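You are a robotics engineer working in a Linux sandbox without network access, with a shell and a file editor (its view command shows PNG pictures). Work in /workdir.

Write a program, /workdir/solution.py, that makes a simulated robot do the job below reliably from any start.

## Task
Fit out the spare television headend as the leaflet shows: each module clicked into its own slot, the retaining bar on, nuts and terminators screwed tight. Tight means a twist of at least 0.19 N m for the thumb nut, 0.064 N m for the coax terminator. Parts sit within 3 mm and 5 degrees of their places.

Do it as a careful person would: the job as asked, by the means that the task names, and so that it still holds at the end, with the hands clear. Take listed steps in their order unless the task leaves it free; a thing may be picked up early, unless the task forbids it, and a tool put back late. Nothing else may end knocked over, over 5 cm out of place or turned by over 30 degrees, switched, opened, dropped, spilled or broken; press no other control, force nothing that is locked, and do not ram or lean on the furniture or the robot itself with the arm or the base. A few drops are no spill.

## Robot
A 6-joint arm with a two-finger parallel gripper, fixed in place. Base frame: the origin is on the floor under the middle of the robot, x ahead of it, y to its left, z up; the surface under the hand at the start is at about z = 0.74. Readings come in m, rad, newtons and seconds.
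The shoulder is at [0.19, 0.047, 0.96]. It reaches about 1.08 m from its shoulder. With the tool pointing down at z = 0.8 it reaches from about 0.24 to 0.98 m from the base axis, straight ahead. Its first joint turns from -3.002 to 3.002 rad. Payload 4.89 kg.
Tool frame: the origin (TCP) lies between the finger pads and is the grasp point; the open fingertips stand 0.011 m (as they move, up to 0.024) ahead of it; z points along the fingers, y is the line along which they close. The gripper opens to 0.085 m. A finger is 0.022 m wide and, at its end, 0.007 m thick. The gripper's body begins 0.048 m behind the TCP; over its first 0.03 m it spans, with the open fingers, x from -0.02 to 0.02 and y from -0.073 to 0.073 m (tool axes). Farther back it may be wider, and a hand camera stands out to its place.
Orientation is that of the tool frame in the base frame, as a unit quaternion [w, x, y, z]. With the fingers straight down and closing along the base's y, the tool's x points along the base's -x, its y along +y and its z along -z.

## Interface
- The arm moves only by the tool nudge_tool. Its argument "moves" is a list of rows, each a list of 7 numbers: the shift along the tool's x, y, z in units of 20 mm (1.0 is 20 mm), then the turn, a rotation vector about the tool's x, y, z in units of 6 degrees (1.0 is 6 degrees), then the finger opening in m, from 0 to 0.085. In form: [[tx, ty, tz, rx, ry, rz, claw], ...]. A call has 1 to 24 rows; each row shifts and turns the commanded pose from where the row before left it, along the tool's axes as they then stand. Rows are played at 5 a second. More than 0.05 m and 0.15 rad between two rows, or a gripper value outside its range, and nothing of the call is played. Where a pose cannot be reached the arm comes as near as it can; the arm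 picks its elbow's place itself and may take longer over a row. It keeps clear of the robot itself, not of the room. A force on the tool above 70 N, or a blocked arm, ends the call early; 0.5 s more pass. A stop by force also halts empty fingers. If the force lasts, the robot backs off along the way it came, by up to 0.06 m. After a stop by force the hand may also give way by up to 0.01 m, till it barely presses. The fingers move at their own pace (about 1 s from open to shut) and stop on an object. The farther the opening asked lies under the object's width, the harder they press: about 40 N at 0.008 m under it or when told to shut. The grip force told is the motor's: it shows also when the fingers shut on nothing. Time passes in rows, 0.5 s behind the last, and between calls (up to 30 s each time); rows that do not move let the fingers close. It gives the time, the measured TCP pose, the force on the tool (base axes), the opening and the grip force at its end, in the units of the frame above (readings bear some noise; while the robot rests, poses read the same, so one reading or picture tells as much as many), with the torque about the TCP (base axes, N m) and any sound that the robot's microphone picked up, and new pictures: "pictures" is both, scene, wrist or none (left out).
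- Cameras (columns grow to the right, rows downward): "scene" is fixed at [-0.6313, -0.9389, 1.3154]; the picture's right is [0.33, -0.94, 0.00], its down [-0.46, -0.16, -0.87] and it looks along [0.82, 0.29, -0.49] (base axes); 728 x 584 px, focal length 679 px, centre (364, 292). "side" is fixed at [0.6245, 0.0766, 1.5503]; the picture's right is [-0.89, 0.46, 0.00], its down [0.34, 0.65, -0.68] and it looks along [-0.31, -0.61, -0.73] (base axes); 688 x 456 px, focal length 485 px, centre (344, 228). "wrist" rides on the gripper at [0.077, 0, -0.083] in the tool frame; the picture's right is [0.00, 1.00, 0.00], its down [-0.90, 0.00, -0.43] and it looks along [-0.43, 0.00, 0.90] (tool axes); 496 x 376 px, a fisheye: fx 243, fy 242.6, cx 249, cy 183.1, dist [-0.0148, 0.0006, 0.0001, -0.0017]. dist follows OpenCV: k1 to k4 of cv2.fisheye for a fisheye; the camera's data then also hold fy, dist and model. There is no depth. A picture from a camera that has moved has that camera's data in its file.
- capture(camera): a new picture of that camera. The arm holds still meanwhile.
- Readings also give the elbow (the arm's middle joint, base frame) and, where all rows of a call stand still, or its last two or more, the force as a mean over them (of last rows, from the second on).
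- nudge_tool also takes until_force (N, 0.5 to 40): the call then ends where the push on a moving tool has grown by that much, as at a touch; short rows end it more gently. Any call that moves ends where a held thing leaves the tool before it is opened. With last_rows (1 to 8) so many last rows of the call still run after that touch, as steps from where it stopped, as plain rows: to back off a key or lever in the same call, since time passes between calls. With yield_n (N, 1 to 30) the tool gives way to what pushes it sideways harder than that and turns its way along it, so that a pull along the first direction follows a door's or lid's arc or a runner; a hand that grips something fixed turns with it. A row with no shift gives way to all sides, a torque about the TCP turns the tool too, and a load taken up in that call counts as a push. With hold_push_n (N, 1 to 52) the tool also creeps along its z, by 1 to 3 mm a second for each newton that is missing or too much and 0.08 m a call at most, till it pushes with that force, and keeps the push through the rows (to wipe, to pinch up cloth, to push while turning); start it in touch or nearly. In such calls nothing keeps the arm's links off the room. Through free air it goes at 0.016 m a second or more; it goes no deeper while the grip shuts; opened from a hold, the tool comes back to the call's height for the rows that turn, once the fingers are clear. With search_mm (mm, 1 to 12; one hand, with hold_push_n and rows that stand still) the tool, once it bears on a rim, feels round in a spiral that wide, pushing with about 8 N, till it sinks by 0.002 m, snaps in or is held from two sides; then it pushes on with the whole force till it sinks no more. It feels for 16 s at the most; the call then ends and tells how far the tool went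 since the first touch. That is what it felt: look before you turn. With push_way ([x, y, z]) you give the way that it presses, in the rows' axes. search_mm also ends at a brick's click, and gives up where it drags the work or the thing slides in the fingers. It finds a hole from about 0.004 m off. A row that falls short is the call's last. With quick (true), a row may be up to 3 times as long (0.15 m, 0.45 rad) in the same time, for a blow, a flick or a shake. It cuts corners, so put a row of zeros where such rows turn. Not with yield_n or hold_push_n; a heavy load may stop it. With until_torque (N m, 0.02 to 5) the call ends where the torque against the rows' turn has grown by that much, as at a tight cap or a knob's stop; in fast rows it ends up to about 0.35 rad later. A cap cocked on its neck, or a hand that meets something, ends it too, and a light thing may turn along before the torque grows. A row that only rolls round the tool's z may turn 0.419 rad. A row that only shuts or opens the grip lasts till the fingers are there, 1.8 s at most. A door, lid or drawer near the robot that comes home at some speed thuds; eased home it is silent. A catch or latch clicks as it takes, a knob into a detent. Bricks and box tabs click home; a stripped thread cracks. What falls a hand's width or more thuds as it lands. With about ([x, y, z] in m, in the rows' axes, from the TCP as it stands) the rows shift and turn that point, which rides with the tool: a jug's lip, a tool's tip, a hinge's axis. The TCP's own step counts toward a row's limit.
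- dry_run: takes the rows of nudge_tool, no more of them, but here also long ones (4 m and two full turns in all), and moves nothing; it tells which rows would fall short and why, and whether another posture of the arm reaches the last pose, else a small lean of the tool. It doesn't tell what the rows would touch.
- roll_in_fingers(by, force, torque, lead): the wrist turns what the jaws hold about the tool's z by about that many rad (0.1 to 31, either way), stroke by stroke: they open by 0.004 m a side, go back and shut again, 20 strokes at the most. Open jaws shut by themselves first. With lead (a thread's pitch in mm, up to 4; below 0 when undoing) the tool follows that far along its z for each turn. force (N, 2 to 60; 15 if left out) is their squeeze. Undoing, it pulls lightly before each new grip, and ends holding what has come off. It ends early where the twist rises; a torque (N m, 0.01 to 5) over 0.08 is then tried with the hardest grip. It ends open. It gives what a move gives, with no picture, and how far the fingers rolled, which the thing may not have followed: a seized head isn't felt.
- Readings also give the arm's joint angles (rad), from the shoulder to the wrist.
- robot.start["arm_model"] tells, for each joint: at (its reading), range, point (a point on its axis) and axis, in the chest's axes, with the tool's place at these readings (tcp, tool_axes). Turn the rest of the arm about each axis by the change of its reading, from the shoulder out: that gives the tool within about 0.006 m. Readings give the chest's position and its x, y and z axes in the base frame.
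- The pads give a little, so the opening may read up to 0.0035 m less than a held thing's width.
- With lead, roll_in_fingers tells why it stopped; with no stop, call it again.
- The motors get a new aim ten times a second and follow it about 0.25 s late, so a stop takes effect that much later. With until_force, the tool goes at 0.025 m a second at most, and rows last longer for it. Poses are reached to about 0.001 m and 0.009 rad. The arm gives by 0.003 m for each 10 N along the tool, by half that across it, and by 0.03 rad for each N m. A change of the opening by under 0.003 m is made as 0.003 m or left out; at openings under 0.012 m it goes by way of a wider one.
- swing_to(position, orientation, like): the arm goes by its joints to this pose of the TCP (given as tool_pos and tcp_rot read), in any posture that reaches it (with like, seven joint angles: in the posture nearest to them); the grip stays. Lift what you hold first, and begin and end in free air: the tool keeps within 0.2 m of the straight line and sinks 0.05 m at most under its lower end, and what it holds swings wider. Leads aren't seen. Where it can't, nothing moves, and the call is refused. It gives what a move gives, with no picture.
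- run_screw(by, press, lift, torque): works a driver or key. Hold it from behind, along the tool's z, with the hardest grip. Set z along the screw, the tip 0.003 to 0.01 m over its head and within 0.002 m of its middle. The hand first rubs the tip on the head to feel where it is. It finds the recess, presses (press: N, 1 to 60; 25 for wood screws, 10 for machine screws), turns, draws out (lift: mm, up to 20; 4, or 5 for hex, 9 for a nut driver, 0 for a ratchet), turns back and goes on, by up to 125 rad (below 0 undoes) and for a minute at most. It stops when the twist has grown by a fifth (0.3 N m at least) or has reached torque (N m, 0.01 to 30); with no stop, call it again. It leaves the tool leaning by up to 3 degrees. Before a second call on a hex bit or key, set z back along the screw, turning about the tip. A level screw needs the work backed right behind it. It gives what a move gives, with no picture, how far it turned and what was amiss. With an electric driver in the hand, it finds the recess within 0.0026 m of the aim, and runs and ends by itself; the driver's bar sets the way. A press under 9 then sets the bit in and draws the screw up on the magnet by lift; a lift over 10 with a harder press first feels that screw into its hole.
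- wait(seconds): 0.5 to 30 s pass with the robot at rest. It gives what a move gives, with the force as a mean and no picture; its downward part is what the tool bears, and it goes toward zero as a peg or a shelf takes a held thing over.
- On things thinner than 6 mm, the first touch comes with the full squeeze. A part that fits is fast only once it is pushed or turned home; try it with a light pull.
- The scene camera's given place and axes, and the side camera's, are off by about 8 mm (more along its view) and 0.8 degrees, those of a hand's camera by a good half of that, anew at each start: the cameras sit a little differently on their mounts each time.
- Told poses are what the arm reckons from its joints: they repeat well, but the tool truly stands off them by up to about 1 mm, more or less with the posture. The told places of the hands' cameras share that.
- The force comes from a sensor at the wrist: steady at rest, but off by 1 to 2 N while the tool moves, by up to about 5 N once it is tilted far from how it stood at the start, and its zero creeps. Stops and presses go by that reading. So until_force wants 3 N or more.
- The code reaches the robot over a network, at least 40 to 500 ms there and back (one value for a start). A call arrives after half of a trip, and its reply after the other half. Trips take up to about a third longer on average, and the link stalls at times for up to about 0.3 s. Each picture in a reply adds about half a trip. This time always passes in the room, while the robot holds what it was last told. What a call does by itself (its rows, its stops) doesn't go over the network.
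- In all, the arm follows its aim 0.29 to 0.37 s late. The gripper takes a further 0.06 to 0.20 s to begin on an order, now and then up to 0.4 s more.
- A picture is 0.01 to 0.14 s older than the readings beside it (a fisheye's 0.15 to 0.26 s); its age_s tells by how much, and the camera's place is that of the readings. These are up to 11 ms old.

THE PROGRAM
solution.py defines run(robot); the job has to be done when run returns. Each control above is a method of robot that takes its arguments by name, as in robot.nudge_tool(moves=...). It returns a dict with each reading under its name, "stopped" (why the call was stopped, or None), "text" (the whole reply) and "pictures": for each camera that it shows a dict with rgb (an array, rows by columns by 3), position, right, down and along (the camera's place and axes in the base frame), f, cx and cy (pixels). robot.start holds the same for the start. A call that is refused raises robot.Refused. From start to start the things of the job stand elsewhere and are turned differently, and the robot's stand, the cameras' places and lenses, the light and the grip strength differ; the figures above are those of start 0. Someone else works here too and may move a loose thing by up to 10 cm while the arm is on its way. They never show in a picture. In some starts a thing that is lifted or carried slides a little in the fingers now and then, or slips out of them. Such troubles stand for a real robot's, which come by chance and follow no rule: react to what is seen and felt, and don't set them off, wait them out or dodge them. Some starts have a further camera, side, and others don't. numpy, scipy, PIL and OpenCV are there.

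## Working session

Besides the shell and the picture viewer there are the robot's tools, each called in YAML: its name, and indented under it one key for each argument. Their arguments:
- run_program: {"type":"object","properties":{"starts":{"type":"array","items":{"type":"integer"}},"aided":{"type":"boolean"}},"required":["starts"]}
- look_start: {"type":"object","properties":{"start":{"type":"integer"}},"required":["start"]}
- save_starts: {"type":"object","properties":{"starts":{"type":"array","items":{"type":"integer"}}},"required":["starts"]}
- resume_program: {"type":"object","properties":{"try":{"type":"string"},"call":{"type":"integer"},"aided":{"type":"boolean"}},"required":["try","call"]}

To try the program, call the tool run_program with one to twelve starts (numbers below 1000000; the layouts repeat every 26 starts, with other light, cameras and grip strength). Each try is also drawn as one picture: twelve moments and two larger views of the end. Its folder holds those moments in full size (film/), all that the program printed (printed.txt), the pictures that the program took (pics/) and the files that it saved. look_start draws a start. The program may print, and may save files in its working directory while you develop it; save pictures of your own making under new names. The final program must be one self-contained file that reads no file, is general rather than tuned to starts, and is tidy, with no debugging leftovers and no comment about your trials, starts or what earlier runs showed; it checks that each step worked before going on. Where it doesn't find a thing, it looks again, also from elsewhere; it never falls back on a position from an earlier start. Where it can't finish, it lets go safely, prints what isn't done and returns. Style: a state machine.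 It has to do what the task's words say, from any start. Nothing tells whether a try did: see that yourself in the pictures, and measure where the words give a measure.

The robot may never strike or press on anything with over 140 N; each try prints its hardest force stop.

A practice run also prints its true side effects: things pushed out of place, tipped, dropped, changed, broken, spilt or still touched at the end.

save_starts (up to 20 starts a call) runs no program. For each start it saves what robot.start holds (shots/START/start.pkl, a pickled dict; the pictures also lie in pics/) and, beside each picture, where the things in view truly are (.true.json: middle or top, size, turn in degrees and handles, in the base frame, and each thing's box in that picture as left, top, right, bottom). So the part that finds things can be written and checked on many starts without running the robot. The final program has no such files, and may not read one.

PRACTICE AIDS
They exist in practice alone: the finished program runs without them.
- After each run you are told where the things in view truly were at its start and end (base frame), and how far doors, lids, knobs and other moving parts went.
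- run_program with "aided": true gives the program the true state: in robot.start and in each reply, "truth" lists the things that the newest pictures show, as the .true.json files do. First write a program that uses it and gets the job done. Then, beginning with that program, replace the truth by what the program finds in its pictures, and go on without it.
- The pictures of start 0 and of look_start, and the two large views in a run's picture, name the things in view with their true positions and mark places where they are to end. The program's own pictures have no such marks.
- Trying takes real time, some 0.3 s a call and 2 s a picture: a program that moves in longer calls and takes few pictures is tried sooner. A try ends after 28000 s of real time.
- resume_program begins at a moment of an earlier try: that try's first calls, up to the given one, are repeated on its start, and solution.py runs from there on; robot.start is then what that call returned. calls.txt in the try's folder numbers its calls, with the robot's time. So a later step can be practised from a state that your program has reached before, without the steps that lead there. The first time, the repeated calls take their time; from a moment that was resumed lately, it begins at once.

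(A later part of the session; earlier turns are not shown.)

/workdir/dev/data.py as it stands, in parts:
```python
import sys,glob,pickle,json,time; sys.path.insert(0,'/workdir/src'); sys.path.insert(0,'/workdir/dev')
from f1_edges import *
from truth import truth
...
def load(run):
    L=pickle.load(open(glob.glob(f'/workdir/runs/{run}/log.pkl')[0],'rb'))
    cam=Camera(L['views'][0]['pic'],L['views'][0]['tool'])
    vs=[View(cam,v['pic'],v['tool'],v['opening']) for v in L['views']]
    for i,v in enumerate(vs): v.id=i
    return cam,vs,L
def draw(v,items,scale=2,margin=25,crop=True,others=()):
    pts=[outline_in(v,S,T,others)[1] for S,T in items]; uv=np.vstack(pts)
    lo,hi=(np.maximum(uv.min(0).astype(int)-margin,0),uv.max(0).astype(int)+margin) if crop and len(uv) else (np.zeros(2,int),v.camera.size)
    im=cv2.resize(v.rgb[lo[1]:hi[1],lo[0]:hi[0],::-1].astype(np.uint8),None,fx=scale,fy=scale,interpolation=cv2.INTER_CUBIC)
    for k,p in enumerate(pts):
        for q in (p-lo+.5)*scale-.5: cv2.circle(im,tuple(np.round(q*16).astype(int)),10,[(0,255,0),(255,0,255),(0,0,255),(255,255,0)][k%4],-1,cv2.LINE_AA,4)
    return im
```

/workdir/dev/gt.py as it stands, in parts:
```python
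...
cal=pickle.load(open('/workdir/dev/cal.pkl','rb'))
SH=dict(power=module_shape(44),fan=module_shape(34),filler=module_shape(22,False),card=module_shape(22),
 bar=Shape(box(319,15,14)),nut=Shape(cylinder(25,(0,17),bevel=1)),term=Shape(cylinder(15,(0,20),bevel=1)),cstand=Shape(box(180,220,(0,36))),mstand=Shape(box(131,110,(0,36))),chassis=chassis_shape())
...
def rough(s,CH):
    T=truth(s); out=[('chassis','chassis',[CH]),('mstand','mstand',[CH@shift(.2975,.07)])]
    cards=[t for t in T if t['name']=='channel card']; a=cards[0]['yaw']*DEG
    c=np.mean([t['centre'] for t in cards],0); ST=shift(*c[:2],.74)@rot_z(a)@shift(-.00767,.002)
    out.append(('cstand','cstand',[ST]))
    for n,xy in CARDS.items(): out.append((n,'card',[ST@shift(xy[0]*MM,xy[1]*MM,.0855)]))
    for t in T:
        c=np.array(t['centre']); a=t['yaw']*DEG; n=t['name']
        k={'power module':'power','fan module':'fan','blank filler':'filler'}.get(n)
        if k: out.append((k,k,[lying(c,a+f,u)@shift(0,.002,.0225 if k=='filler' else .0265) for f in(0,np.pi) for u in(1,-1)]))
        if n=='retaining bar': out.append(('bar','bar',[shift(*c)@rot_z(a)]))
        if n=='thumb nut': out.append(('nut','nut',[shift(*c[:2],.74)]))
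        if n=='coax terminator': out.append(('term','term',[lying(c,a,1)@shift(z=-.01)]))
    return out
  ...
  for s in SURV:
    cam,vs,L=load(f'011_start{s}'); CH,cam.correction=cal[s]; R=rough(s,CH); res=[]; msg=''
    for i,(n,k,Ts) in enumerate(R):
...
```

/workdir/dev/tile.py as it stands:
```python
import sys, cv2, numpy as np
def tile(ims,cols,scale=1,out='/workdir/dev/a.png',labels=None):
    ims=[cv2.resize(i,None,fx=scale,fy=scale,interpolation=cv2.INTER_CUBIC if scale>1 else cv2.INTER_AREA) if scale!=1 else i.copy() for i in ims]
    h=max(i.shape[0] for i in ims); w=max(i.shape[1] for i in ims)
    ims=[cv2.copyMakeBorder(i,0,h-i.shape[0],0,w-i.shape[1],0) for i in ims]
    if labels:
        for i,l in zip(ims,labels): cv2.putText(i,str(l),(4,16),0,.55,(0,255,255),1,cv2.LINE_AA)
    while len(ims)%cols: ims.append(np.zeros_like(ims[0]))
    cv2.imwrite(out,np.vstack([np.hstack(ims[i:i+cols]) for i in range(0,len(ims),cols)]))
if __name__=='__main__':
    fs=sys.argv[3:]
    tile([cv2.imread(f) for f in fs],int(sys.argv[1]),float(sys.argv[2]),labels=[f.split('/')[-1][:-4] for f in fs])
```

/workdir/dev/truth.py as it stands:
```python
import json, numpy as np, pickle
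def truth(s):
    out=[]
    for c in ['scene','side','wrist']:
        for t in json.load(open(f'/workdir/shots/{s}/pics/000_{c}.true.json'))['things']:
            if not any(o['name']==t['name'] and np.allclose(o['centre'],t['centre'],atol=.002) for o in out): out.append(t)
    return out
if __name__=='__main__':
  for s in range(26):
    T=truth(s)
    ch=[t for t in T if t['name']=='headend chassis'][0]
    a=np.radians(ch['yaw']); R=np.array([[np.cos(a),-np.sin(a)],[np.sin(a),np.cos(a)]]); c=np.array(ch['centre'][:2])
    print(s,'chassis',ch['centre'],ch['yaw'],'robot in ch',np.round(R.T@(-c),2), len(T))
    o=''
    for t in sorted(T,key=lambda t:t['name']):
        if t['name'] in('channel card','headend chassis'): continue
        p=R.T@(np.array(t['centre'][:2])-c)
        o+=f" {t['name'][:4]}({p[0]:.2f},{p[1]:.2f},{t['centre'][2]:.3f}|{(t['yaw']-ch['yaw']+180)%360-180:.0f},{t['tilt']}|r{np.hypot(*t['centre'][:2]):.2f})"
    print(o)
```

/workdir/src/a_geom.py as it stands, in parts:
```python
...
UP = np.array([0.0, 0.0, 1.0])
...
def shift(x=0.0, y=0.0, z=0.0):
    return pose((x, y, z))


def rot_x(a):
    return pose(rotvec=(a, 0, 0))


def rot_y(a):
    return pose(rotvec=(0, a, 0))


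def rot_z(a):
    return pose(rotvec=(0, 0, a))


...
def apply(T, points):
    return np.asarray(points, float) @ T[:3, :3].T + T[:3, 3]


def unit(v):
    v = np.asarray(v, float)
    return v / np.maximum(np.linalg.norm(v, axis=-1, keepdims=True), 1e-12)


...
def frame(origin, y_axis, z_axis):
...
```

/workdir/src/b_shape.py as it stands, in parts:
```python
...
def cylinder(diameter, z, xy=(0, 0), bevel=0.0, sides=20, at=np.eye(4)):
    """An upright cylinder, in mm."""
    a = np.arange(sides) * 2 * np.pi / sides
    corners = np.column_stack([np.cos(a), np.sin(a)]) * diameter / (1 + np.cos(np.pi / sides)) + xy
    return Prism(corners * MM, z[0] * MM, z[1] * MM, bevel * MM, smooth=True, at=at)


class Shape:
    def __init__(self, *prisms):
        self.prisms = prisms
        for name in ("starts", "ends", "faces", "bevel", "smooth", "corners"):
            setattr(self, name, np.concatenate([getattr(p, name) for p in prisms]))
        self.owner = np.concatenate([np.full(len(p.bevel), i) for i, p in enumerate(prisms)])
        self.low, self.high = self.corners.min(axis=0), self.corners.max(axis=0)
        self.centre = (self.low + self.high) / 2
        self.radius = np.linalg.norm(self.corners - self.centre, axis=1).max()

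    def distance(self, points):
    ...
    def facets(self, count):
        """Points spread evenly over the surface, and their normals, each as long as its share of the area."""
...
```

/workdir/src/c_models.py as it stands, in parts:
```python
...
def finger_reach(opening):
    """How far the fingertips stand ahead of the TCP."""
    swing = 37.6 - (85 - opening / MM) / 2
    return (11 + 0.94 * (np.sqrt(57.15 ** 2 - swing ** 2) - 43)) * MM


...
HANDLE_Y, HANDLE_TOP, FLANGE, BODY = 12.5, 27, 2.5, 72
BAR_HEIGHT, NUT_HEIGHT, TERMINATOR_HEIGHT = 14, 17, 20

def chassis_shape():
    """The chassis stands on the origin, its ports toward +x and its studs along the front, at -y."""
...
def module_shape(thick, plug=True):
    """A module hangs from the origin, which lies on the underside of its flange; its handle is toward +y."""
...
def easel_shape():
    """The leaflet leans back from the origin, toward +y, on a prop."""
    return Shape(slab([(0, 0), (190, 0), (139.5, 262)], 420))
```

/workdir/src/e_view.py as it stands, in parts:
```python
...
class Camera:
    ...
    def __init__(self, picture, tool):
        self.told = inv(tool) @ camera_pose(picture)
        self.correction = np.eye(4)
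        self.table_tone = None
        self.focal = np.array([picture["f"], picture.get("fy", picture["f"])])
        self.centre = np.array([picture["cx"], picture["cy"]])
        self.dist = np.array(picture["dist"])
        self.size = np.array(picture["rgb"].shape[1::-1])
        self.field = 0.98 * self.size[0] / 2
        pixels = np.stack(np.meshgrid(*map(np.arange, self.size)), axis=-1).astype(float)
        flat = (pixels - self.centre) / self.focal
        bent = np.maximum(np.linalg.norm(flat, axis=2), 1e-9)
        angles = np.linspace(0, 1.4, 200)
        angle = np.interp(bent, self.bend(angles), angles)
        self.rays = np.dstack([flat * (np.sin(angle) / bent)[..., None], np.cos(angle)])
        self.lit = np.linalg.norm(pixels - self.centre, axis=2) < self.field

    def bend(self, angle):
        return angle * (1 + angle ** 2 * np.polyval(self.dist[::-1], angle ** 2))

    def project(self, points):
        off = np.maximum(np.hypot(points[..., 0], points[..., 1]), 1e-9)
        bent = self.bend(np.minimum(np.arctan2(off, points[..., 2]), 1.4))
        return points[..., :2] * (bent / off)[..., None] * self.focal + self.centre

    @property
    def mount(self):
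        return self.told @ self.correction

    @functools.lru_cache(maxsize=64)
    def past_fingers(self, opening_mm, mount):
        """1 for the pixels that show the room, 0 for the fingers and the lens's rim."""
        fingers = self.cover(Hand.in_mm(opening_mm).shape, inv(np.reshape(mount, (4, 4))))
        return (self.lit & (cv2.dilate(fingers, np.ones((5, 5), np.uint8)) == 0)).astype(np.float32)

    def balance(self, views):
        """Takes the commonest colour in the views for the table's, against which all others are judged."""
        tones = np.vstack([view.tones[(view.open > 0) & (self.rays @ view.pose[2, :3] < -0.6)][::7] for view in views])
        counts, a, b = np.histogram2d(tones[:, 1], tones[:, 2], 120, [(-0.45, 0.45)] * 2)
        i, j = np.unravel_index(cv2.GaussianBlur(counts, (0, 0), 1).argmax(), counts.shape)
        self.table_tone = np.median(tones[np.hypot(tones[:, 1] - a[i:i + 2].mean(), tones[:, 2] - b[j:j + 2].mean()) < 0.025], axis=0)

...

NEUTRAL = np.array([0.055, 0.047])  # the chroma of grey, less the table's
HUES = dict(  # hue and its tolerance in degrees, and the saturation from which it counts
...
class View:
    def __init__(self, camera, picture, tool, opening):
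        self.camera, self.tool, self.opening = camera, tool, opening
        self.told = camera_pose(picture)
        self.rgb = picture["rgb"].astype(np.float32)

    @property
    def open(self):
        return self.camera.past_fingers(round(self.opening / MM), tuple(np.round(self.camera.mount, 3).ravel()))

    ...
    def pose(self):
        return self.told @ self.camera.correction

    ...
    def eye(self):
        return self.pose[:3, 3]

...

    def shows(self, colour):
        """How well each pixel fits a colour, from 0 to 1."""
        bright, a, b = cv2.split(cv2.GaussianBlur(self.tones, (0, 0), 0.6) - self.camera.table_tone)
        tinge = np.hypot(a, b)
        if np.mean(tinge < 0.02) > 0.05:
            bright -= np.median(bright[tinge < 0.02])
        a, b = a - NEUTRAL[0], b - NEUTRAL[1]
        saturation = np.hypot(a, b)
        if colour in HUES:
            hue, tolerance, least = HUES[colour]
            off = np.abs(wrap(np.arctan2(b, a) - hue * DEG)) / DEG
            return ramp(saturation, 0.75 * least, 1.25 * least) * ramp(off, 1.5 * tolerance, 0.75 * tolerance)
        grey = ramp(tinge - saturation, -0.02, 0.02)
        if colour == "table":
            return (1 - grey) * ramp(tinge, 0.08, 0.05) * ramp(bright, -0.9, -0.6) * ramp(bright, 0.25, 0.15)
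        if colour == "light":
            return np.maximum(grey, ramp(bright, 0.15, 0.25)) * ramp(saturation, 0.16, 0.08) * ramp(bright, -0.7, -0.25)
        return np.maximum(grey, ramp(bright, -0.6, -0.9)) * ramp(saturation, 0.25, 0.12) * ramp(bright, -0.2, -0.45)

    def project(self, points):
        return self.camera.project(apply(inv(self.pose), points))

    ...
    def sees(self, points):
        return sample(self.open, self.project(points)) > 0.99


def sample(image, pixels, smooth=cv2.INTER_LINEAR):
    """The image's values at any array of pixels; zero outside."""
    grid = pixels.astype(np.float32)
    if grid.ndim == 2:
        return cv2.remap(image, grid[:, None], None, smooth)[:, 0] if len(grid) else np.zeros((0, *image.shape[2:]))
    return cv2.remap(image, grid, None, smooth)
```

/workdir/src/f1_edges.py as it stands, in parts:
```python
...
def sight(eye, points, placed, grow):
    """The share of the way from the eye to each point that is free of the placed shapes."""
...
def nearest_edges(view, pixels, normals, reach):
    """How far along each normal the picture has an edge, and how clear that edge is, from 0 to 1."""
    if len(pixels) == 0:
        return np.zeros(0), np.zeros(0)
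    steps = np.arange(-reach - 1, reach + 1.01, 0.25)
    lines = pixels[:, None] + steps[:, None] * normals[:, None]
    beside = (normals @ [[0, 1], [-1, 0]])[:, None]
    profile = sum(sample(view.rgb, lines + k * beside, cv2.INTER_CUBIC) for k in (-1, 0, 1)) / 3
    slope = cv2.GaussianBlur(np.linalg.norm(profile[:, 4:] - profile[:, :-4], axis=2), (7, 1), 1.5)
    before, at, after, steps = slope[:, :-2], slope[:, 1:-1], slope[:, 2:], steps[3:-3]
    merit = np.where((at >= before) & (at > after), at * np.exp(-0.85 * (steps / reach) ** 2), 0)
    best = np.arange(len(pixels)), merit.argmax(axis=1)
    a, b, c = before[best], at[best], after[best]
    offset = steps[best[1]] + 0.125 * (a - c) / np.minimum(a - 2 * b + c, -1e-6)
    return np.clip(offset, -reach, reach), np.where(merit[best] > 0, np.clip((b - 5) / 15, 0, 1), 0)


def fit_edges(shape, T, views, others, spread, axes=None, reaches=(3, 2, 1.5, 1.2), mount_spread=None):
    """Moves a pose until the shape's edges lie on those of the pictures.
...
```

View /workdir/dev/a.png

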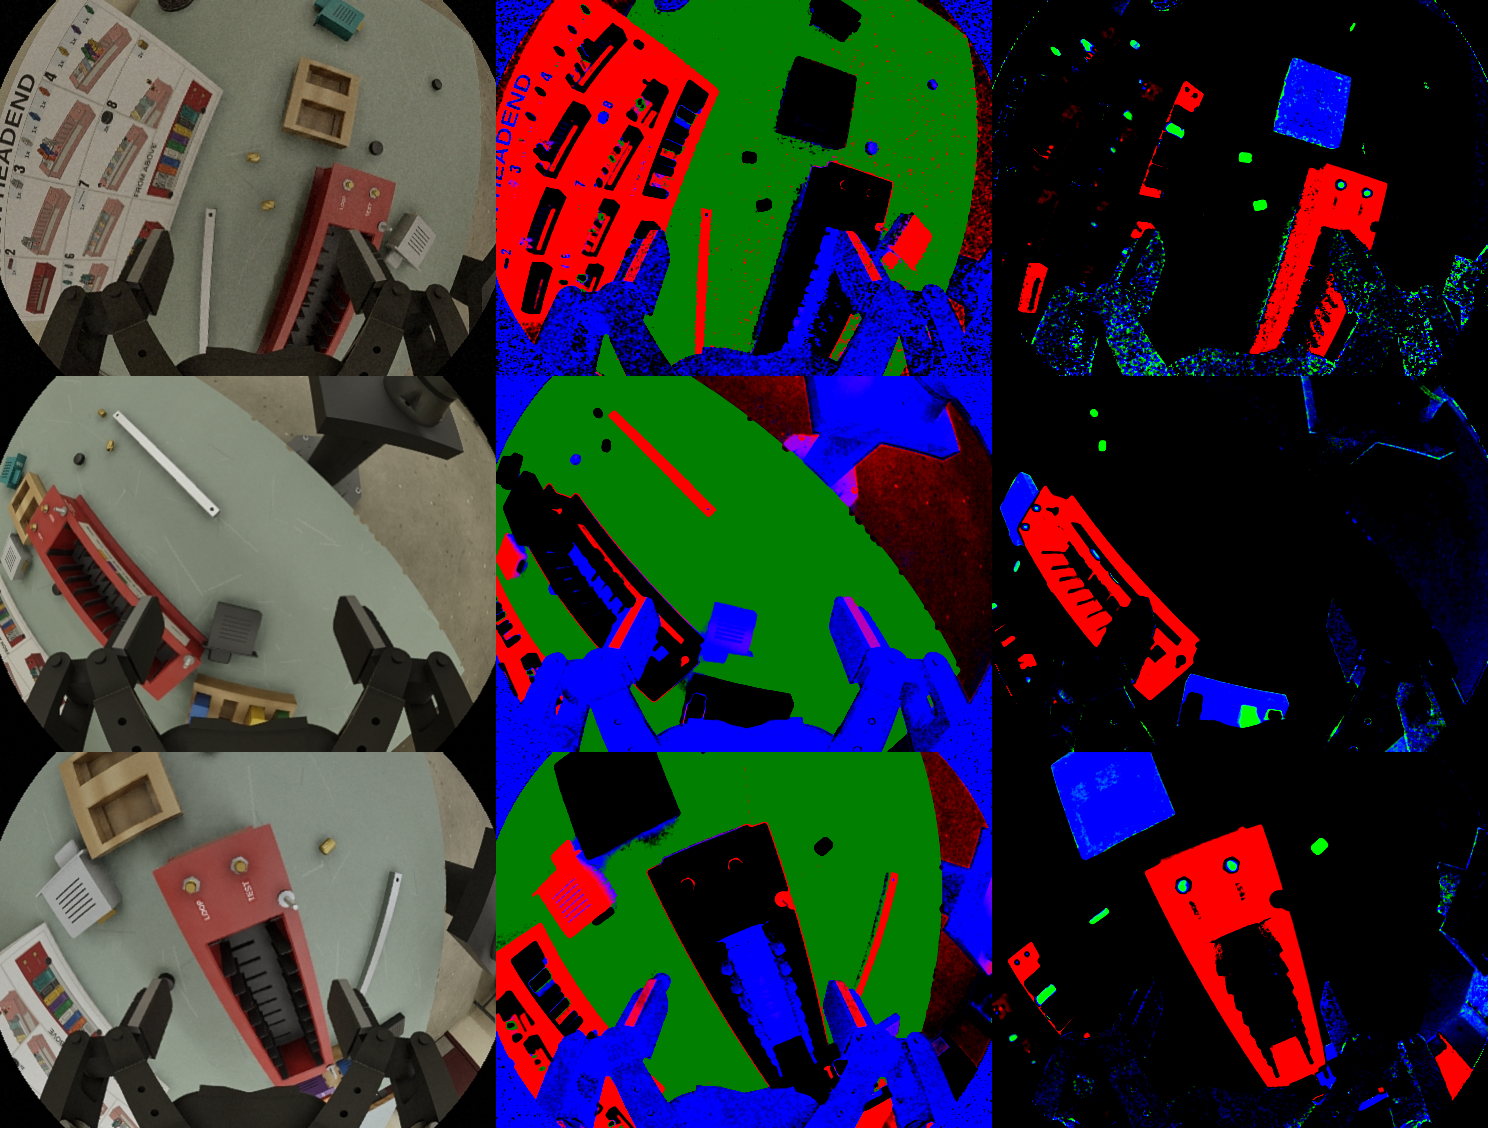

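```bash
cd /workdir/src; python3 - <<'EOF'
s=open('e_view.py').read()
s=s.replace('''        self.rgb = picture["rgb"].astype(np.float32)
''','''        self.picture, self.colours = picture["rgb"], {}

    @property
    def rgb(self):
        return self.picture.astype(np.float32)
''')
s=s.replace('''    def shows(self, colour):
        """How well each pixel fits a colour, from 0 to 1."""
''','''    def shows(self, colour):
        """How well each pixel fits a colour, from 0 to 1."""
        if colour not in self.colours:
            self.colours[colour] = (255 * self.judge(colour)).astype(np.uint8)
        return self.colours[colour] / np.float32(255)

    def judge(self, colour):
''')
s=s.replace("NEUTRAL = np.array([0.055, 0.047])","NEUTRAL = (0.055, 0.047)")
s=s.replace('''        self.focal = np.array([picture["f"], picture.get("fy", picture["f"])])
        self.centre = np.array([picture["cx"], picture["cy"]])
        self.dist = np.array(picture["dist"])
''','''        self.focal = np.float32([picture["f"], picture.get("fy", picture["f"])])
        self.centre = np.float32([picture["cx"], picture["cy"]])
        self.dist = [float(k) for k in picture["dist"]]
''')
s=s.replace('''        return angle * (1 + angle ** 2 * np.polyval(self.dist[::-1], angle ** 2))
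''','''        (k1, k2, k3, k4), square = self.dist, angle * angle
        return angle * (1 + square * (k1 + square * (k2 + square * (k3 + square * k4))))
''')
s=s.replace("off = np.maximum(np.hypot(points[..., 0], points[..., 1]), 1e-9)","off = np.sqrt(points[..., 0] ** 2 + points[..., 1] ** 2 + 1e-18)")
s=s[:s.index("def sample(")]+'''def sample(image, pixels, smooth=cv2.INTER_LINEAR):
    """The image's values at any array of pixels; zero outside."""
    count = pixels.size // 2
    grid = np.zeros((count // 256 + 1, 256, 2), np.float32)
    grid.reshape(-1, 2)[:count] = pixels.reshape(-1, 2)
    values = cv2.remap(image, grid, None, smooth).reshape(-1, *image.shape[2:])
    return values[:count].reshape(pixels.shape[:-1] + image.shape[2:])
'''
s=s.replace("maxsize=64","maxsize=12")
open('e_view.py','w').write(s)
s=open('f1_edges.py').read()
s=s.replace('''    profile = sum(sample(view.rgb, lines + k * beside, cv2.INTER_CUBIC) for k in (-1, 0, 1)) / 3
''','''    profile = sample(view.rgb, np.array([lines - beside, lines, lines + beside]), cv2.INTER_CUBIC).mean(axis=0)
''')
open('f1_edges.py','w').write(s)
EOF
cat > f2_kinds.py <<'EOF'
from f1_edges import *  # BUILD-DROP


# --------------------------------------------------------------------------------------------
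# Kinds of things: how they look, how they rest and how the hand may hold them
# --------------------------------------------------------------------------------------------
class Grasp:
    """A hold on a part: where the fingertips close (mm), along which line, and which way they point."""

    def __init__(self, tip, closing, pointing, width, gape, cost, final):
        self.width, self.gape, self.cost, self.final = width * MM, gape * MM, cost, final
        self.tool = frame(np.array(tip) * MM, closing, pointing) @ shift(z=-finger_reach(self.width))


class Kind:
    """`ups` are the ways that point up when it rests; `turns` leave it as it was, `twins` only nearly so."""

    def __init__(self, shape, colour, ups=(UP,), turns=(), twins=(), grasps=(), height=0.0):
        self.shape, self.colour, self.grasps, self.twins = shape, colour, grasps, twins
        self.turns = [np.eye(4), *turns]
        self.rests = [self.resting(up) for up in ups]
        self.found_as = [shift(z=height) @ self.rests[0]] * bool(height) + self.rests
        self.girth = np.median(shape.high - shape.low)
        self.facets = shape.facets(220)
        margin = min(0.4 * self.girth, 0.012)
        self.halo = Shape(box(*np.column_stack([shape.low - margin, shape.high + margin]) / MM)).facets(160)

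    def resting(self, up):
        axis = np.cross(up, UP)
        T = pose(rotvec=unit(axis if axis.any() else (1, 0, 0)) * np.arccos(unit(up)[2])) @ shift(*-self.shape.centre)
        return shift(z=-apply(T, self.shape.corners)[:, 2].min()) @ T

    def flipped(self, T, turn):
        return T @ shift(*self.shape.centre) @ turn @ shift(*-self.shape.centre)


def slant(axis, degrees):
    """The way of fingers that point down the part's z, their hand leaning toward an axis."""
    return -np.cos(degrees * DEG) * UP - np.sin(degrees * DEG) * np.array(axis, float)


X, Y = np.eye(3)[:2]
SPINS = [rot_z(k * 30 * DEG) for k in range(1, 12)]


def module_kind(thick, colour, plug=True, height=0.0):
    grasps = []
    for way in (-1, 1):
        grasps.append(Grasp((0, HANDLE_Y, 7), way * Y, -UP, 36, 54, 0, True))
        for side in (-1, 1):
            for lean in (20, 35, 45, 55, 70, 90):
                tip = (-side * min(3, thick / 2 - 9.5), HANDLE_Y, 13.5 if lean < 80 else 17.5)
                grasps.append(Grasp(tip, way * Y, slant(side * X, lean), 36, 54, abs(lean - 45) / 60 + 0.2, lean < 60))
            for lean in (50, 70, 90, 110, 130):
                tip = (side * max(thick / 2 - 20, 5 + 11 * abs(np.cos(lean * DEG)) - thick / 2), 0, -34)
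                grasps.append(Grasp(tip, way * Y, slant(side * X, lean), BODY, 85, abs(lean - 90) / 60 + 0.3, False))
        for lean in (0, -20, 20, -40, 40, -60, 60):
            grasps.append(Grasp((0, HANDLE_Y, 11), way * X, slant(Y, lean), 12, 28, abs(lean) / 60 + 0.6, abs(lean) < 50))
    return Kind(module_shape(thick, plug), colour, [(1, 0, 0.012), (-1, 0, 0.012)], twins=[rot_z(np.pi)], grasps=grasps, height=height)


def bar_kind():
    grasps = [Grasp((x, 0, -3.5 + 11 * np.sin(abs(lean) * DEG)), Y, slant(X, lean), 15, 34, abs(lean) / 40 + abs(x + 55) / 100, abs(x) < 60)
              for x in (-135, -95, -55, 0, 55, 95, 135) for lean in (0, -15, 15, -30, 30)]
    return Kind(Shape(box(319, 15, BAR_HEIGHT)), "light", turns=[rot_z(np.pi), rot_x(np.pi), rot_y(np.pi)], grasps=grasps)


def cap_kind(diameter, height, colour, ups):
    """A nut or a terminator: its thread opens at the origin, toward -z."""
    grasps = [Grasp((0, 0, 5), Y, -UP, diameter, diameter + 18, 0, True)]
    for way in (-1, 1):
        for lean in range(15, 181, 15):
            cost = 0.2 + abs(lean % 90 - 45) / 200
            grasps.append(Grasp((0, 0, height / 2) + slant(X, lean) * 1.5, way * Y, slant(X, lean), diameter, diameter + 18, cost, False))
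        grasps.append(Grasp((-1.5, 0, height / 2), way * UP, -X, height, height + 18, 0.5, False))
    return Kind(Shape(cylinder(diameter, (0, height), bevel=1)), colour, ups, SPINS, [rot_x(np.pi)], grasps)
EOF
cat > f3_search.py <<'EOF'
from f2_kinds import *  # BUILD-DROP


# --------------------------------------------------------------------------------------------
# Rough poses, from a kind's colour and silhouette
# --------------------------------------------------------------------------------------------
CELL = 0.005


def grid(T, half_x, half_y):
    """Points of the plane z = 0 of a frame, a cell apart."""
    x, y = np.meshgrid(np.arange(-half_x, half_x, CELL), np.arange(-half_y, half_y, CELL))
    return apply(T, np.dstack([x, y, 0 * x]))


class Sighting:
    """Where one view shows a colour, and how far it sees before known things bar the way."""

    def __init__(self, view, colour, others):
        rays = view.camera.rays[::3, ::3]
        ends = apply(view.pose, 3 * rays.reshape(-1, 3))
        depth = 3 * sight(view.eye, ends, others, MM).reshape(rays.shape[:2]).astype(np.float32)
        depth = cv2.resize(depth, view.camera.size, interpolation=cv2.INTER_NEAREST)
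        self.view, self.back = view, inv(view.pose)
        self.layers = np.dstack([view.shows(colour), view.open, depth])

    def at(self, points):
        """For points in the camera's frame: whether the view sees them, and whether it sees the colour there."""
        colour, free, depth = np.moveaxis(sample(self.layers, self.view.camera.project(points)), -1, 0)
        seen = free * (np.einsum("...i,...i", points, points) < (depth + 4 * MM) ** 2)
        return seen, seen * colour

    def areas(self, poses, facets):
        """For each pose of a surface: the area of its silhouette, of what is in sight, and of the colour in that."""
        points, normals = (np.float32(part) for part in facets)
        poses = np.float32(self.back @ poses)
        turn, origin = poses[:, :3, :3], poses[:, None, :3, 3]
        placed = points @ turn.transpose(0, 2, 1) + origin
        facing = -(np.sum(points * normals, axis=1) + (origin @ turn)[:, 0] @ normals.T)
        area = np.maximum(facing, 0) / np.sqrt(np.einsum("...i,...i", placed, placed))
        return [np.sum(area * part, axis=1) for part in (1, *self.at(placed))]


def glow(sightings, points):
    """The share of the views that see the colour at each point."""
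    seen, coloured = np.sum([s.at(apply(s.back, points).astype(np.float32)) for s in sightings], axis=0)
    return coloured / (seen + 0.3)


def likeness(kind, sightings, poses):
    """For each pose: the overlap of the silhouette and the colour near it, as a share of their union."""
    poses = np.asarray(poses)
    whole, seen, inside = np.sum([s.areas(poses, kind.facets) for s in sightings], axis=0)
    around = np.sum([s.areas(poses, kind.halo)[2] for s in sightings], axis=0)
    return inside / (seen + np.maximum(around - inside, 0) + 0.15 * (whole - seen) + 1e-12)


def nudged(poses, centre, shifts, turns):
    """The poses, each shifted and turned about its centre."""
    out = poses.copy()
    out[:, :3, :3] = Rotation.from_rotvec(turns).as_matrix() @ poses[:, :3, :3]
    out[:, :3, 3] += (poses - out)[:, :3, :3] @ centre + shifts
    return out


def climb(kind, sightings, seeds, free, rng):
    """Improves the likeliest seeds by trial; only `free` ones may rise and tilt. Returns the best few."""
    scores = np.concatenate([likeness(kind, sightings, part) for part in np.array_split(seeds, len(seeds) // 200 + 1)])
    step = np.r_[[0.25 * kind.girth] * 3, [0.3 * kind.girth / kind.shape.radius] * 3] * (1, 1, free, free, free, 1)
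    rounds = 22 if free else 10
    for scale, count in zip(np.geomspace(1, 0.08, rounds), np.geomspace(24, 4, rounds).astype(int)):
        best = np.argsort(-scores)[:count]
        seeds, scores = seeds[best], scores[best]
        moves = rng.normal(size=(12 * len(best), 6)) * step * scale * (rng.random((12 * len(best), 6)) < 0.7)
        trials = nudged(np.repeat(seeds, 12, axis=0), kind.shape.centre, moves[:, :3], moves[:, 3:])
        rated = likeness(kind, sightings, trials).reshape(-1, 12)
        better = rated.max(axis=1) > scores
        seeds[better] = trials[12 * np.arange(len(best)) + rated.argmax(axis=1)][better]
        scores[better] = rated.max(axis=1)[better]
    return seeds[np.argsort(-scores)]


def patches_of_colour(kind, sightings, floor, heights):
    """Yields the clouds of points over the floor grid that may hold a thing's centre, the likeliest first."""
    points = floor + np.reshape(heights, (-1, 1, 1, 1)) * UP
    layers = glow(sightings, points)
    size = kind.girth / CELL
    peaks = np.array([cv2.GaussianBlur(layer, (0, 0), 0.25 * size) - cv2.GaussianBlur(layer, (0, 0), 0.8 * size) for layer in layers])
    while peaks.max() > 0.06:
        peak = np.unravel_index(peaks.argmax(), peaks.shape)
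        distance = np.linalg.norm(points[..., :2] - points[peak][:2], axis=-1)
        near = (distance < kind.shape.radius + CELL) & (layers > 0.5 * layers[distance < 0.5 * kind.girth].max())
        yield points[near], layers[near] ** 3 / np.sum(layers[near] ** 3)
        peaks[distance < kind.girth + CELL] = 0
EOF
cat > f4_scene.py <<'EOF'
from f3_search import *  # BUILD-DROP


# --------------------------------------------------------------------------------------------
# What is known of the table and the things on it
# --------------------------------------------------------------------------------------------
class Thing:
    """`seat` is where a part belongs, in the chassis's frame; `pose` is None while its place is unknown."""

    def __init__(self, name, kind, seat=None):
        self.name, self.kind, self.seat = name, kind, seat
        self.shape = kind.shape
        self.pose = None
        self.done = False

    @property
    def centre(self):
        return apply(self.pose, self.shape.centre)


def parts_list():
    """The parts in the leaflet's order."""
    def slot(x):
        return shift(x * MM, 0, PLATE * MM)

    def card(colour, x):
        return Thing(f"{colour} card", module_kind(22, {"white": "light"}.get(colour, colour), height=5.5 * MM), slot(x))

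    nut = cap_kind(25, NUT_HEIGHT, "dark", [UP, -UP, X])
    terminator = cap_kind(15, TERMINATOR_HEIGHT, "brass", [X, UP, -UP])
    return [Thing("power module", module_kind(44, "light"), slot(-136)),
            card("orange", -99), card("blue", -73), card("white", -47), card("green", -21), card("purple", 5), card("yellow", 31),
            Thing("blank filler", module_kind(22, "dark", plug=False), slot(57)),
            Thing("fan module", module_kind(34, "teal"), slot(89)),
            Thing("retaining bar", bar_kind(), shift(np.mean(STUDS) * MM, STUD_Y * MM, (WASHER_TOP + BAR_HEIGHT / 2) * MM)),
            *[Thing("thumb nut", nut, shift(x * MM, STUD_Y * MM, (WASHER_TOP + BAR_HEIGHT) * MM)) for x in STUDS],
            *[Thing("terminator", terminator, shift(PORT_X * MM, y * MM, 95 * MM)) for y in PORTS]]


class Scene:
    def __init__(self, table):
        self.table = table
        self.chassis = Thing("chassis", Kind(chassis_shape(), "red"))
        self.easel = Thing("leaflet", Kind(easel_shape(), "light"))
        self.stands = [Thing("card stand", Kind(Shape(box(180, 220, (0, 36))), "wood")),
                       Thing("module stand", Kind(Shape(box(131, 110, (0, 36))), "wood"))]
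        self.parts = parts_list()
        self.things = [self.chassis, self.easel, *self.stands, *self.parts]
        self.rng = np.random.default_rng(0)

    def placed(self, *without):
        return [(thing.shape, thing.pose) for thing in self.things if thing.pose is not None and thing not in without]

    def views_of(self, thing, point, views, count):
        """The views that show the surroundings of a point best."""
        points = point + 0.5 * (thing.shape.corners[:: len(thing.shape.corners) // 8] - thing.shape.centre)
        points[:, 2] = point[2]
        shown = [np.mean(view.sees(points) & (sight(view.eye, points, self.placed(thing), 0) > 0.97)) for view in views]
        worth = [share / (0.2 + np.linalg.norm(view.eye - point)) for share, view in zip(shown, views)]
        return [views[i] for i in np.argsort(worth)[::-1][:count] if shown[i] > 0.2]

    def refine(self, thing, poses, sightings, free):
        """Fits the edges from each pose and its twins. Returns the best pose and its merit, from 0 to 1."""
        kind, views = thing.kind, [s.view for s in sightings]
        spread = (4, 4, 4, 5, 5, 5) if free else (4, 4, 0.4, 0.3, 0.3, 4)
        distinct = []
        for T in poses:
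            for twin in [T] + [kind.flipped(T, turn) for turn in kind.twins if len(kind.turns) == 1]:
                if all(kind.differ(twin, other) > 0.15 * kind.girth for other in distinct):
                    distinct.append(twin)
        scores = likeness(kind, sightings, distinct)
        fits = [fit_edges(thing.shape, distinct[i], views, self.placed(thing), spread, reaches=(4, 3, 2, 1.5, 1.2))
                for i in np.argsort(-scores)[:4] if scores[i] >= 0.75 * scores.max()]
        merits = np.sqrt(likeness(kind, sightings, [T for T, _ in fits]) * [support for _, support in fits])
        return fits[merits.argmax()][0], merits.max()

    def find(self, thing, views, floor, tossed=False):
        """Seeks a thing over a floor grid. A `tossed` one may also lean on others or lie on top of them."""
        kind, rng = thing.kind, self.rng
        sightings = {view: Sighting(view, kind.colour, self.placed(thing)) for view in views}
        heights = np.unique([round(apply(rest, kind.shape.centre)[2], 3) for rest in kind.found_as])
        best = None, 0.0
        for cloud, odds in itertools.islice(patches_of_colour(kind, list(sightings.values()), floor, np.arange(0.008, 0.17, 0.012) if tossed else heights), 5):
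            near = [sightings[view] for view in self.views_of(thing, odds @ cloud, views, 5)]
            if len(near) < 2:
                continue
            count = 150 * int(kind.shape.radius / kind.girth + 3)
            centres = rng.choice(cloud, count, p=odds) + rng.normal(size=(count, 3)) * CELL / 2
            rests = np.array(kind.found_as)[rng.integers(len(kind.found_as), size=count)]
            spins = rng.uniform(-np.pi, np.pi, (count, 1)) * UP
            seeds = nudged(rests, kind.shape.centre, centres * (1, 1, 0) + self.table * UP, spins)
            poses = climb(kind, near, seeds, False, rng)
            found = self.refine(thing, poses, near, False)
            if found[1] < SURE and thing.seat is not None:
                tumbled = nudged(seeds, kind.shape.centre, (centres - seeds[:, :3] @ np.r_[kind.shape.centre, 1]), rng.normal(size=(count, 3)) * rng.uniform(0, 1, (count, 1)) ** 2)
                T, merit = self.refine(thing, climb(kind, near, np.vstack([poses, tumbled]), True, rng), near, True)
                found = max(found, (T, merit - 0.04), key=lambda pair: pair[1])
            best = max(best, found, key=lambda pair: pair[1])
            if best[1] > GOOD:
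                break
        return best


SURE, GOOD = 0.75, 0.6
EOF
python3 - <<'EOF'
s=open('f2_kinds.py').read()
s=s.replace('''    def flipped(self, T, turn):''','''    def differ(self, A, B):
        """How far the corners move from one pose to the other, turns that change nothing aside."""
        points = self.shape.corners[:: len(self.shape.corners) // 8]
        return min(np.linalg.norm(apply(A @ turn, points) - apply(B, points), axis=1).max() for turn in self.turns)

    def flipped(self, T, turn):''')
open('f2_kinds.py','w').write(s)
EOF
cd ../dev; sed -i 's/from f1_edges import \*/from f4_scene import */' data.py
cat > t_find.py <<'EOF'
from gt import *
G=pickle.load(open('gt.pkl','rb'))
NAME={'power module':'power','blank filler':'filler','fan module':'fan','retaining bar':'bar','thumb nut':'nut','terminator':'term','card stand':'cstand','module stand':'mstand'}
for s in map(int,sys.argv[1:]):
    cam,vs,L=load(f'011_start{s}'); CH,cam.correction=cal[s]; cam.balance(vs[:11]); vs=[vs[0]]+vs[3:]
    sc=Scene(CH[2,3]); sc.chassis.pose=CH; floor=grid(CH@shift(0,.06),.72,.43); msg=f'{s}:'; t0=time.time()
    for th in [sc.easel,*sc.stands,*sc.parts[1:7],sc.parts[0],*sc.parts[7:]]:
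        t=time.time(); T,m=sc.find(th,vs,floor); th.pose=T if m>.3 else None
        n=NAME.get(th.name,th.name.split()[0]); ref=[(k,X_) for a,k,X_ in G[s] if a==n]
        if T is None: e='none'
        elif not ref: e='-'
        elif n in('nut','term','cstand','mstand','bar'): e='%.1f'%(1e3*min(np.linalg.norm(th.centre-apply(R,SH[k].centre)) for k,R in ref) if th.pose is not None else -1)
        else: e='%.1f'%(1e3*th.kind.differ(T,ref[0][1]))
        msg+=f' {n[:3]} {m:.2f}/{e}/{time.time()-t:.0f}s'
    print(msg,f'{time.time()-t0:.0f}s',flush=True)
EOF
export OMP_NUM_THREADS=1; python3 t_find.py 0 1 & python3 t_find.py 9 22; wait
```

```text
Traceback (most recent call last):
  File "/workdir/dev/t_find.py", line 8, in <module>
    t=time.time(); T,m=sc.find(th,vs,floor); th.pose=T if m>.3 else None
                       ~~~~~~~^^^^^^^^^^^^^
  File "/workdir/src/f4_scene.py", line 84, in find
    near = [sightings[view] for view in self.views_of(thing, odds @ cloud, views, 5)]
                                        ~~~~~~~~~~~~~^^^^^^^^^^^^^^^^^^^^^^^^^^^^^^^
  File "/workdir/src/f4_scene.py", line 56, in views_of
    points = point + 0.5 * (thing.shape.corners[:: len(thing.shape.corners) // 8] - thing.shape.centre)
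                            ~~~~~~~~~~~~~~~~~~~^^^^^^^^^^^^^^^^^^^^^^^^^^^^^^^^^^
ValueError: slice step cannot be zero
Traceback (most recent call last):
  File "/workdir/dev/t_find.py", line 8, in <module>
    t=time.time(); T,m=sc.find(th,vs,floor); th.pose=T if m>.3 else None
                       ~~~~~~~^^^^^^^^^^^^^
  File "/workdir/src/f4_scene.py", line 84, in find
    near = [sightings[view] for view in self.views_of(thing, odds @ cloud, views, 5)]
                                        ~~~~~~~~~~~~~^^^^^^^^^^^^^^^^^^^^^^^^^^^^^^^
  File "/workdir/src/f4_scene.py", line 56, in views_of
    points = point + 0.5 * (thing.shape.corners[:: len(thing.shape.corners) // 8] - thing.shape.centre)
                            ~~~~~~~~~~~~~~~~~~~^^^^^^^^^^^^^^^^^^^^^^^^^^^^^^^^^^
ValueError: slice step cannot be zero
```

```bash
cd /workdir/src; python3 - <<'EOF'
s=open('b_shape.py').read()
s=s.replace('''        self.centre = (self.low + self.high) / 2
''','''        self.centre = (self.low + self.high) / 2
        self.bounds = np.array(list(itertools.product(*zip(self.low, self.high))))
''')
open('b_shape.py','w').write(s)
s=open('f2_kinds.py').read()
s=s.replace('''        points = self.shape.corners[:: len(self.shape.corners) // 8]
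''','''        points = self.shape.bounds * (UP if self.round else 1)
''')
s=s.replace('''        self.turns = [np.eye(4), *turns]
''','''        self.turns, self.round = [np.eye(4), *turns], turns is SPINS
''')
open('f2_kinds.py','w').write(s)
s=open('f4_scene.py').read()
s=s.replace("(thing.shape.corners[:: len(thing.shape.corners) // 8] - thing.shape.centre)","(thing.shape.bounds - thing.shape.centre)")
s=s.replace("if len(kind.turns) == 1]","if not kind.round]")
open('f4_scene.py','w').write(s)
EOF
cd ../dev; export OMP_NUM_THREADS=1; python3 t_find.py 0 1 & python3 t_find.py 9 22; wait
```

```text
0: lea 0.49/-/2s cst 0.53/0.8/3s mst 0.89/0.1/1s ora 0.51/22.0/3s blu 0.21/595.3/3s whi 0.61/544.1/3s gre 0.39/161.5/5s pur 0.45/23.3/6s yel 0.20/722.2/3s pow 0.46/371.9/12s fil 0.78/2.4/2s fan 0.83/0.3/2s bar 0.72/168.3/5s nut 0.71/0.9/4s nut 0.68/1.2/4s ter 0.86/1.1/1s ter 0.76/1.7/1s 59s
9: lea 0.51/-/4s cst 0.56/0.3/2s mst 0.94/0.3/1s ora 0.72/2.3/3s blu 0.20/557.6/3s whi 0.71/570.4/3s gre 0.43/24.5/10s pur 0.68/102.1/3s yel 0.56/150.0/5s pow 0.58/337.7/11s fil 0.81/135.9/3s fan 0.84/0.8/2s bar 0.85/7.5/2s nut 0.65/0.2/3s nut 0.75/0.3/1s ter 0.88/1.0/1s ter 0.80/0.6/1s 59s
1: lea 0.56/-/2s cst 0.58/1.3/2s mst 0.94/0.1/1s ora 0.35/150.5/1s blu 0.67/41.8/2s whi 0.56/626.4/11s gre 0.49/257.2/4s pur 0.48/138.9/5s yel 0.00/none/1s pow 0.79/1.3/1s fil 0.76/4.4/2s fan 0.85/1.4/1s bar 0.86/0.8/4s nut 0.70/0.8/2s nut 0.67/0.8/2s ter 0.87/1.3/1s ter 0.85/1.3/1s 44s
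22: lea 0.71/-/3s cst 0.56/0.6/2s mst 0.95/0.1/1s ora 0.37/167.2/3s blu 0.68/3.6/3s whi 0.61/714.4/9s gre 0.30/263.2/2s pur 0.75/0.2/4s yel 0.68/106.4/2s pow 0.56/119.1/10s fil 0.72/85.7/2s fan 0.85/1.3/1s bar 0.71/522.5/3s nut 0.66/0.7/2s nut 0.65/0.7/2s ter 0.85/0.8/1s ter 0.81/1.3/1s 50s
```

```bash
cd /workdir/src; python3 - <<'EOF'
s=open('f4_scene.py').read()
s=s.replace('''

SURE, GOOD''','''
    def find_cards(self, views):
        """Tells the cards in the stand's pockets apart by the colour of their tops."""
        cards = [part for part in self.parts if part.name.endswith("card") and not part.done]
        pockets = np.array([self.stands[0].pose @ shift(x * MM, y * MM, IN_POCKET * MM) for x, y in POCKETS])
        top = np.array([(0, y * MM, FLANGE * MM) for y in (-40, -30, -20, 37)] + [(0, y * MM, HANDLE_TOP * MM) for y in (-3, 0, 3)])
        tops = np.array([apply(T, top) for T in pockets])
        views = self.views_of(self.stands[0], tops.mean(axis=(0, 1)), views, 5)
        for card in cards:
            shares = glow([Sighting(view, card.kind.colour, []) for view in views], tops).mean(axis=1)
            card.pose = pockets[shares.argmax()] if shares.max() > 0.4 else None
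        for card in cards:
            if card.pose is not None:
                sightings = [Sighting(view, card.kind.colour, self.placed(card)) for view in views]
                card.pose, merit = self.refine(card, [card.pose], sightings, False)
                print(card.name[:3], round(merit,2), end=' ')  # BUILD-DROP


SURE, GOOD''')
s=s.replace(', height=5.5 * MM)',', height=(IN_POCKET - BODY - 8) * MM)')
open('f4_scene.py','w').write(s)
s=open('c_models.py').read()
s=s.replace('''BAR_HEIGHT, NUT''','''POCKETS, IN_POCKET = list(itertools.product((-69, -23, 23, 69), (-55, 55))), 85.5
BAR_HEIGHT, NUT''')
open('c_models.py','w').write(s)
s=open('f2_kinds.py').read()
s=s.replace("[shift(z=height) @ self.rests[0]] * bool(height)","[shift(z=height) @ self.resting(UP)] * bool(height)")
open('f2_kinds.py','w').write(s)
EOF
cd ../dev; cat > t_find.py <<'EOF'
from gt import *
G=pickle.load(open('gt.pkl','rb'))
NAME={'power module':'power','blank filler':'filler','fan module':'fan','retaining bar':'bar','thumb nut':'nut','terminator':'term','card stand':'cstand','module stand':'mstand'}
def err(th,s):
    n=NAME.get(th.name,th.name.split()[0]); ref=[(k,X_) for a,k,X_ in G[s] if a==n]
    if th.pose is None: return 'none'
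    if not ref: return '-'
    if n in('nut','term','cstand','mstand','bar'): return '%.1f'%(1e3*min(np.linalg.norm(th.centre-apply(R,SH[k].centre)) for k,R in ref))
    return '%.1f'%(1e3*th.kind.differ(th.pose,ref[0][1]))
for s in map(int,sys.argv[1:]):
    cam,vs,L=load(f'011_start{s}'); CH,cam.correction=cal[s]; cam.balance(vs[:11]); vs=[vs[0]]+vs[3:]
    sc=Scene(CH[2,3]); sc.chassis.pose=CH; floor=grid(CH@shift(0,.06),.72,.43); msg=f'\n{s}:'; t0=time.time()
    for th in [sc.easel,*sc.stands,sc.parts[0],*sc.parts[7:]]:
        t=time.time(); T,m=sc.find(th,vs,floor); th.pose=T if m>.3 else None
        msg+=f' {th.name[:3]} {m:.2f}/{err(th,s)}/{time.time()-t:.0f}s'
        if th is sc.stands[1]: sc.find_cards(vs); msg+=' cards '+' '.join(err(c,s) for c in sc.parts[1:7])
    print(msg,f'{time.time()-t0:.0f}s',flush=True)
    cv2.imwrite(f'f{s}.png',np.hstack([draw(vs[i],sc.placed(),1,crop=False) for i in(1,3,4)]))
EOF
export OMP_NUM_THREADS=1; python3 t_find.py 0 1 > o1 & python3 t_find.py 9 22 >o2; wait; cat o1 o2; python3 tile.py 1 1 f0.png f9.png f22.png
```

```text
ora 0.72 blu 0.8 whi 0.65 gre 0.74 pur 0.78 yel 0.77 
0: lea 0.49/-/2s car 0.53/0.8/3s mod 0.89/0.1/1s cards 0.8 1.7 0.9 0.4 0.8 0.3 pow 0.48/142.0/10s bla 0.78/2.4/2s fan 0.83/0.3/2s ret 0.71/167.0/6s thu 0.62/0.5/3s thu 0.71/0.9/2s ter 0.86/1.0/1s ter 0.76/1.7/1s 35s
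ora 0.71 blu 0.77 whi 0.63 pur 0.82 yel 0.76 
1: lea 0.56/-/2s car 0.58/1.3/3s mod 0.94/0.1/1s cards 1.0 1.4 0.7 none 1.0 1.0 pow 0.55/119.3/11s bla 0.76/4.4/1s fan 0.85/1.4/2s ret 0.84/7.9/5s thu 0.69/1.0/2s thu 0.69/0.6/2s ter 0.86/1.2/1s ter 0.84/1.3/1s 33s
ora 0.83 blu 0.79 whi 0.72 gre 0.72 pur 0.79 yel 0.86 
9: lea 0.51/-/3s car 0.56/0.3/2s mod 0.94/0.3/1s cards 0.7 1.1 0.7 1.2 1.8 1.0 pow 0.75/0.8/2s bla 0.81/135.9/3s fan 0.84/0.8/2s ret 0.85/7.5/2s thu 0.65/0.9/3s thu 0.74/0.2/3s ter 0.88/1.0/1s ter 0.80/0.5/1s 24s
ora 0.8 blu 0.75 whi 0.6 gre 0.6 pur 0.77 yel 0.82 
22: lea 0.71/-/4s car 0.56/0.6/3s mod 0.95/0.1/1s cards 0.8 0.5 0.6 0.5 0.4 0.5 pow 0.56/119.0/12s bla 0.72/85.7/3s fan 0.85/1.3/1s ret 0.72/514.7/3s thu 0.67/0.9/3s thu 0.63/1.4/3s ter 0.85/0.7/2s ter 0.81/1.3/2s 39s
```

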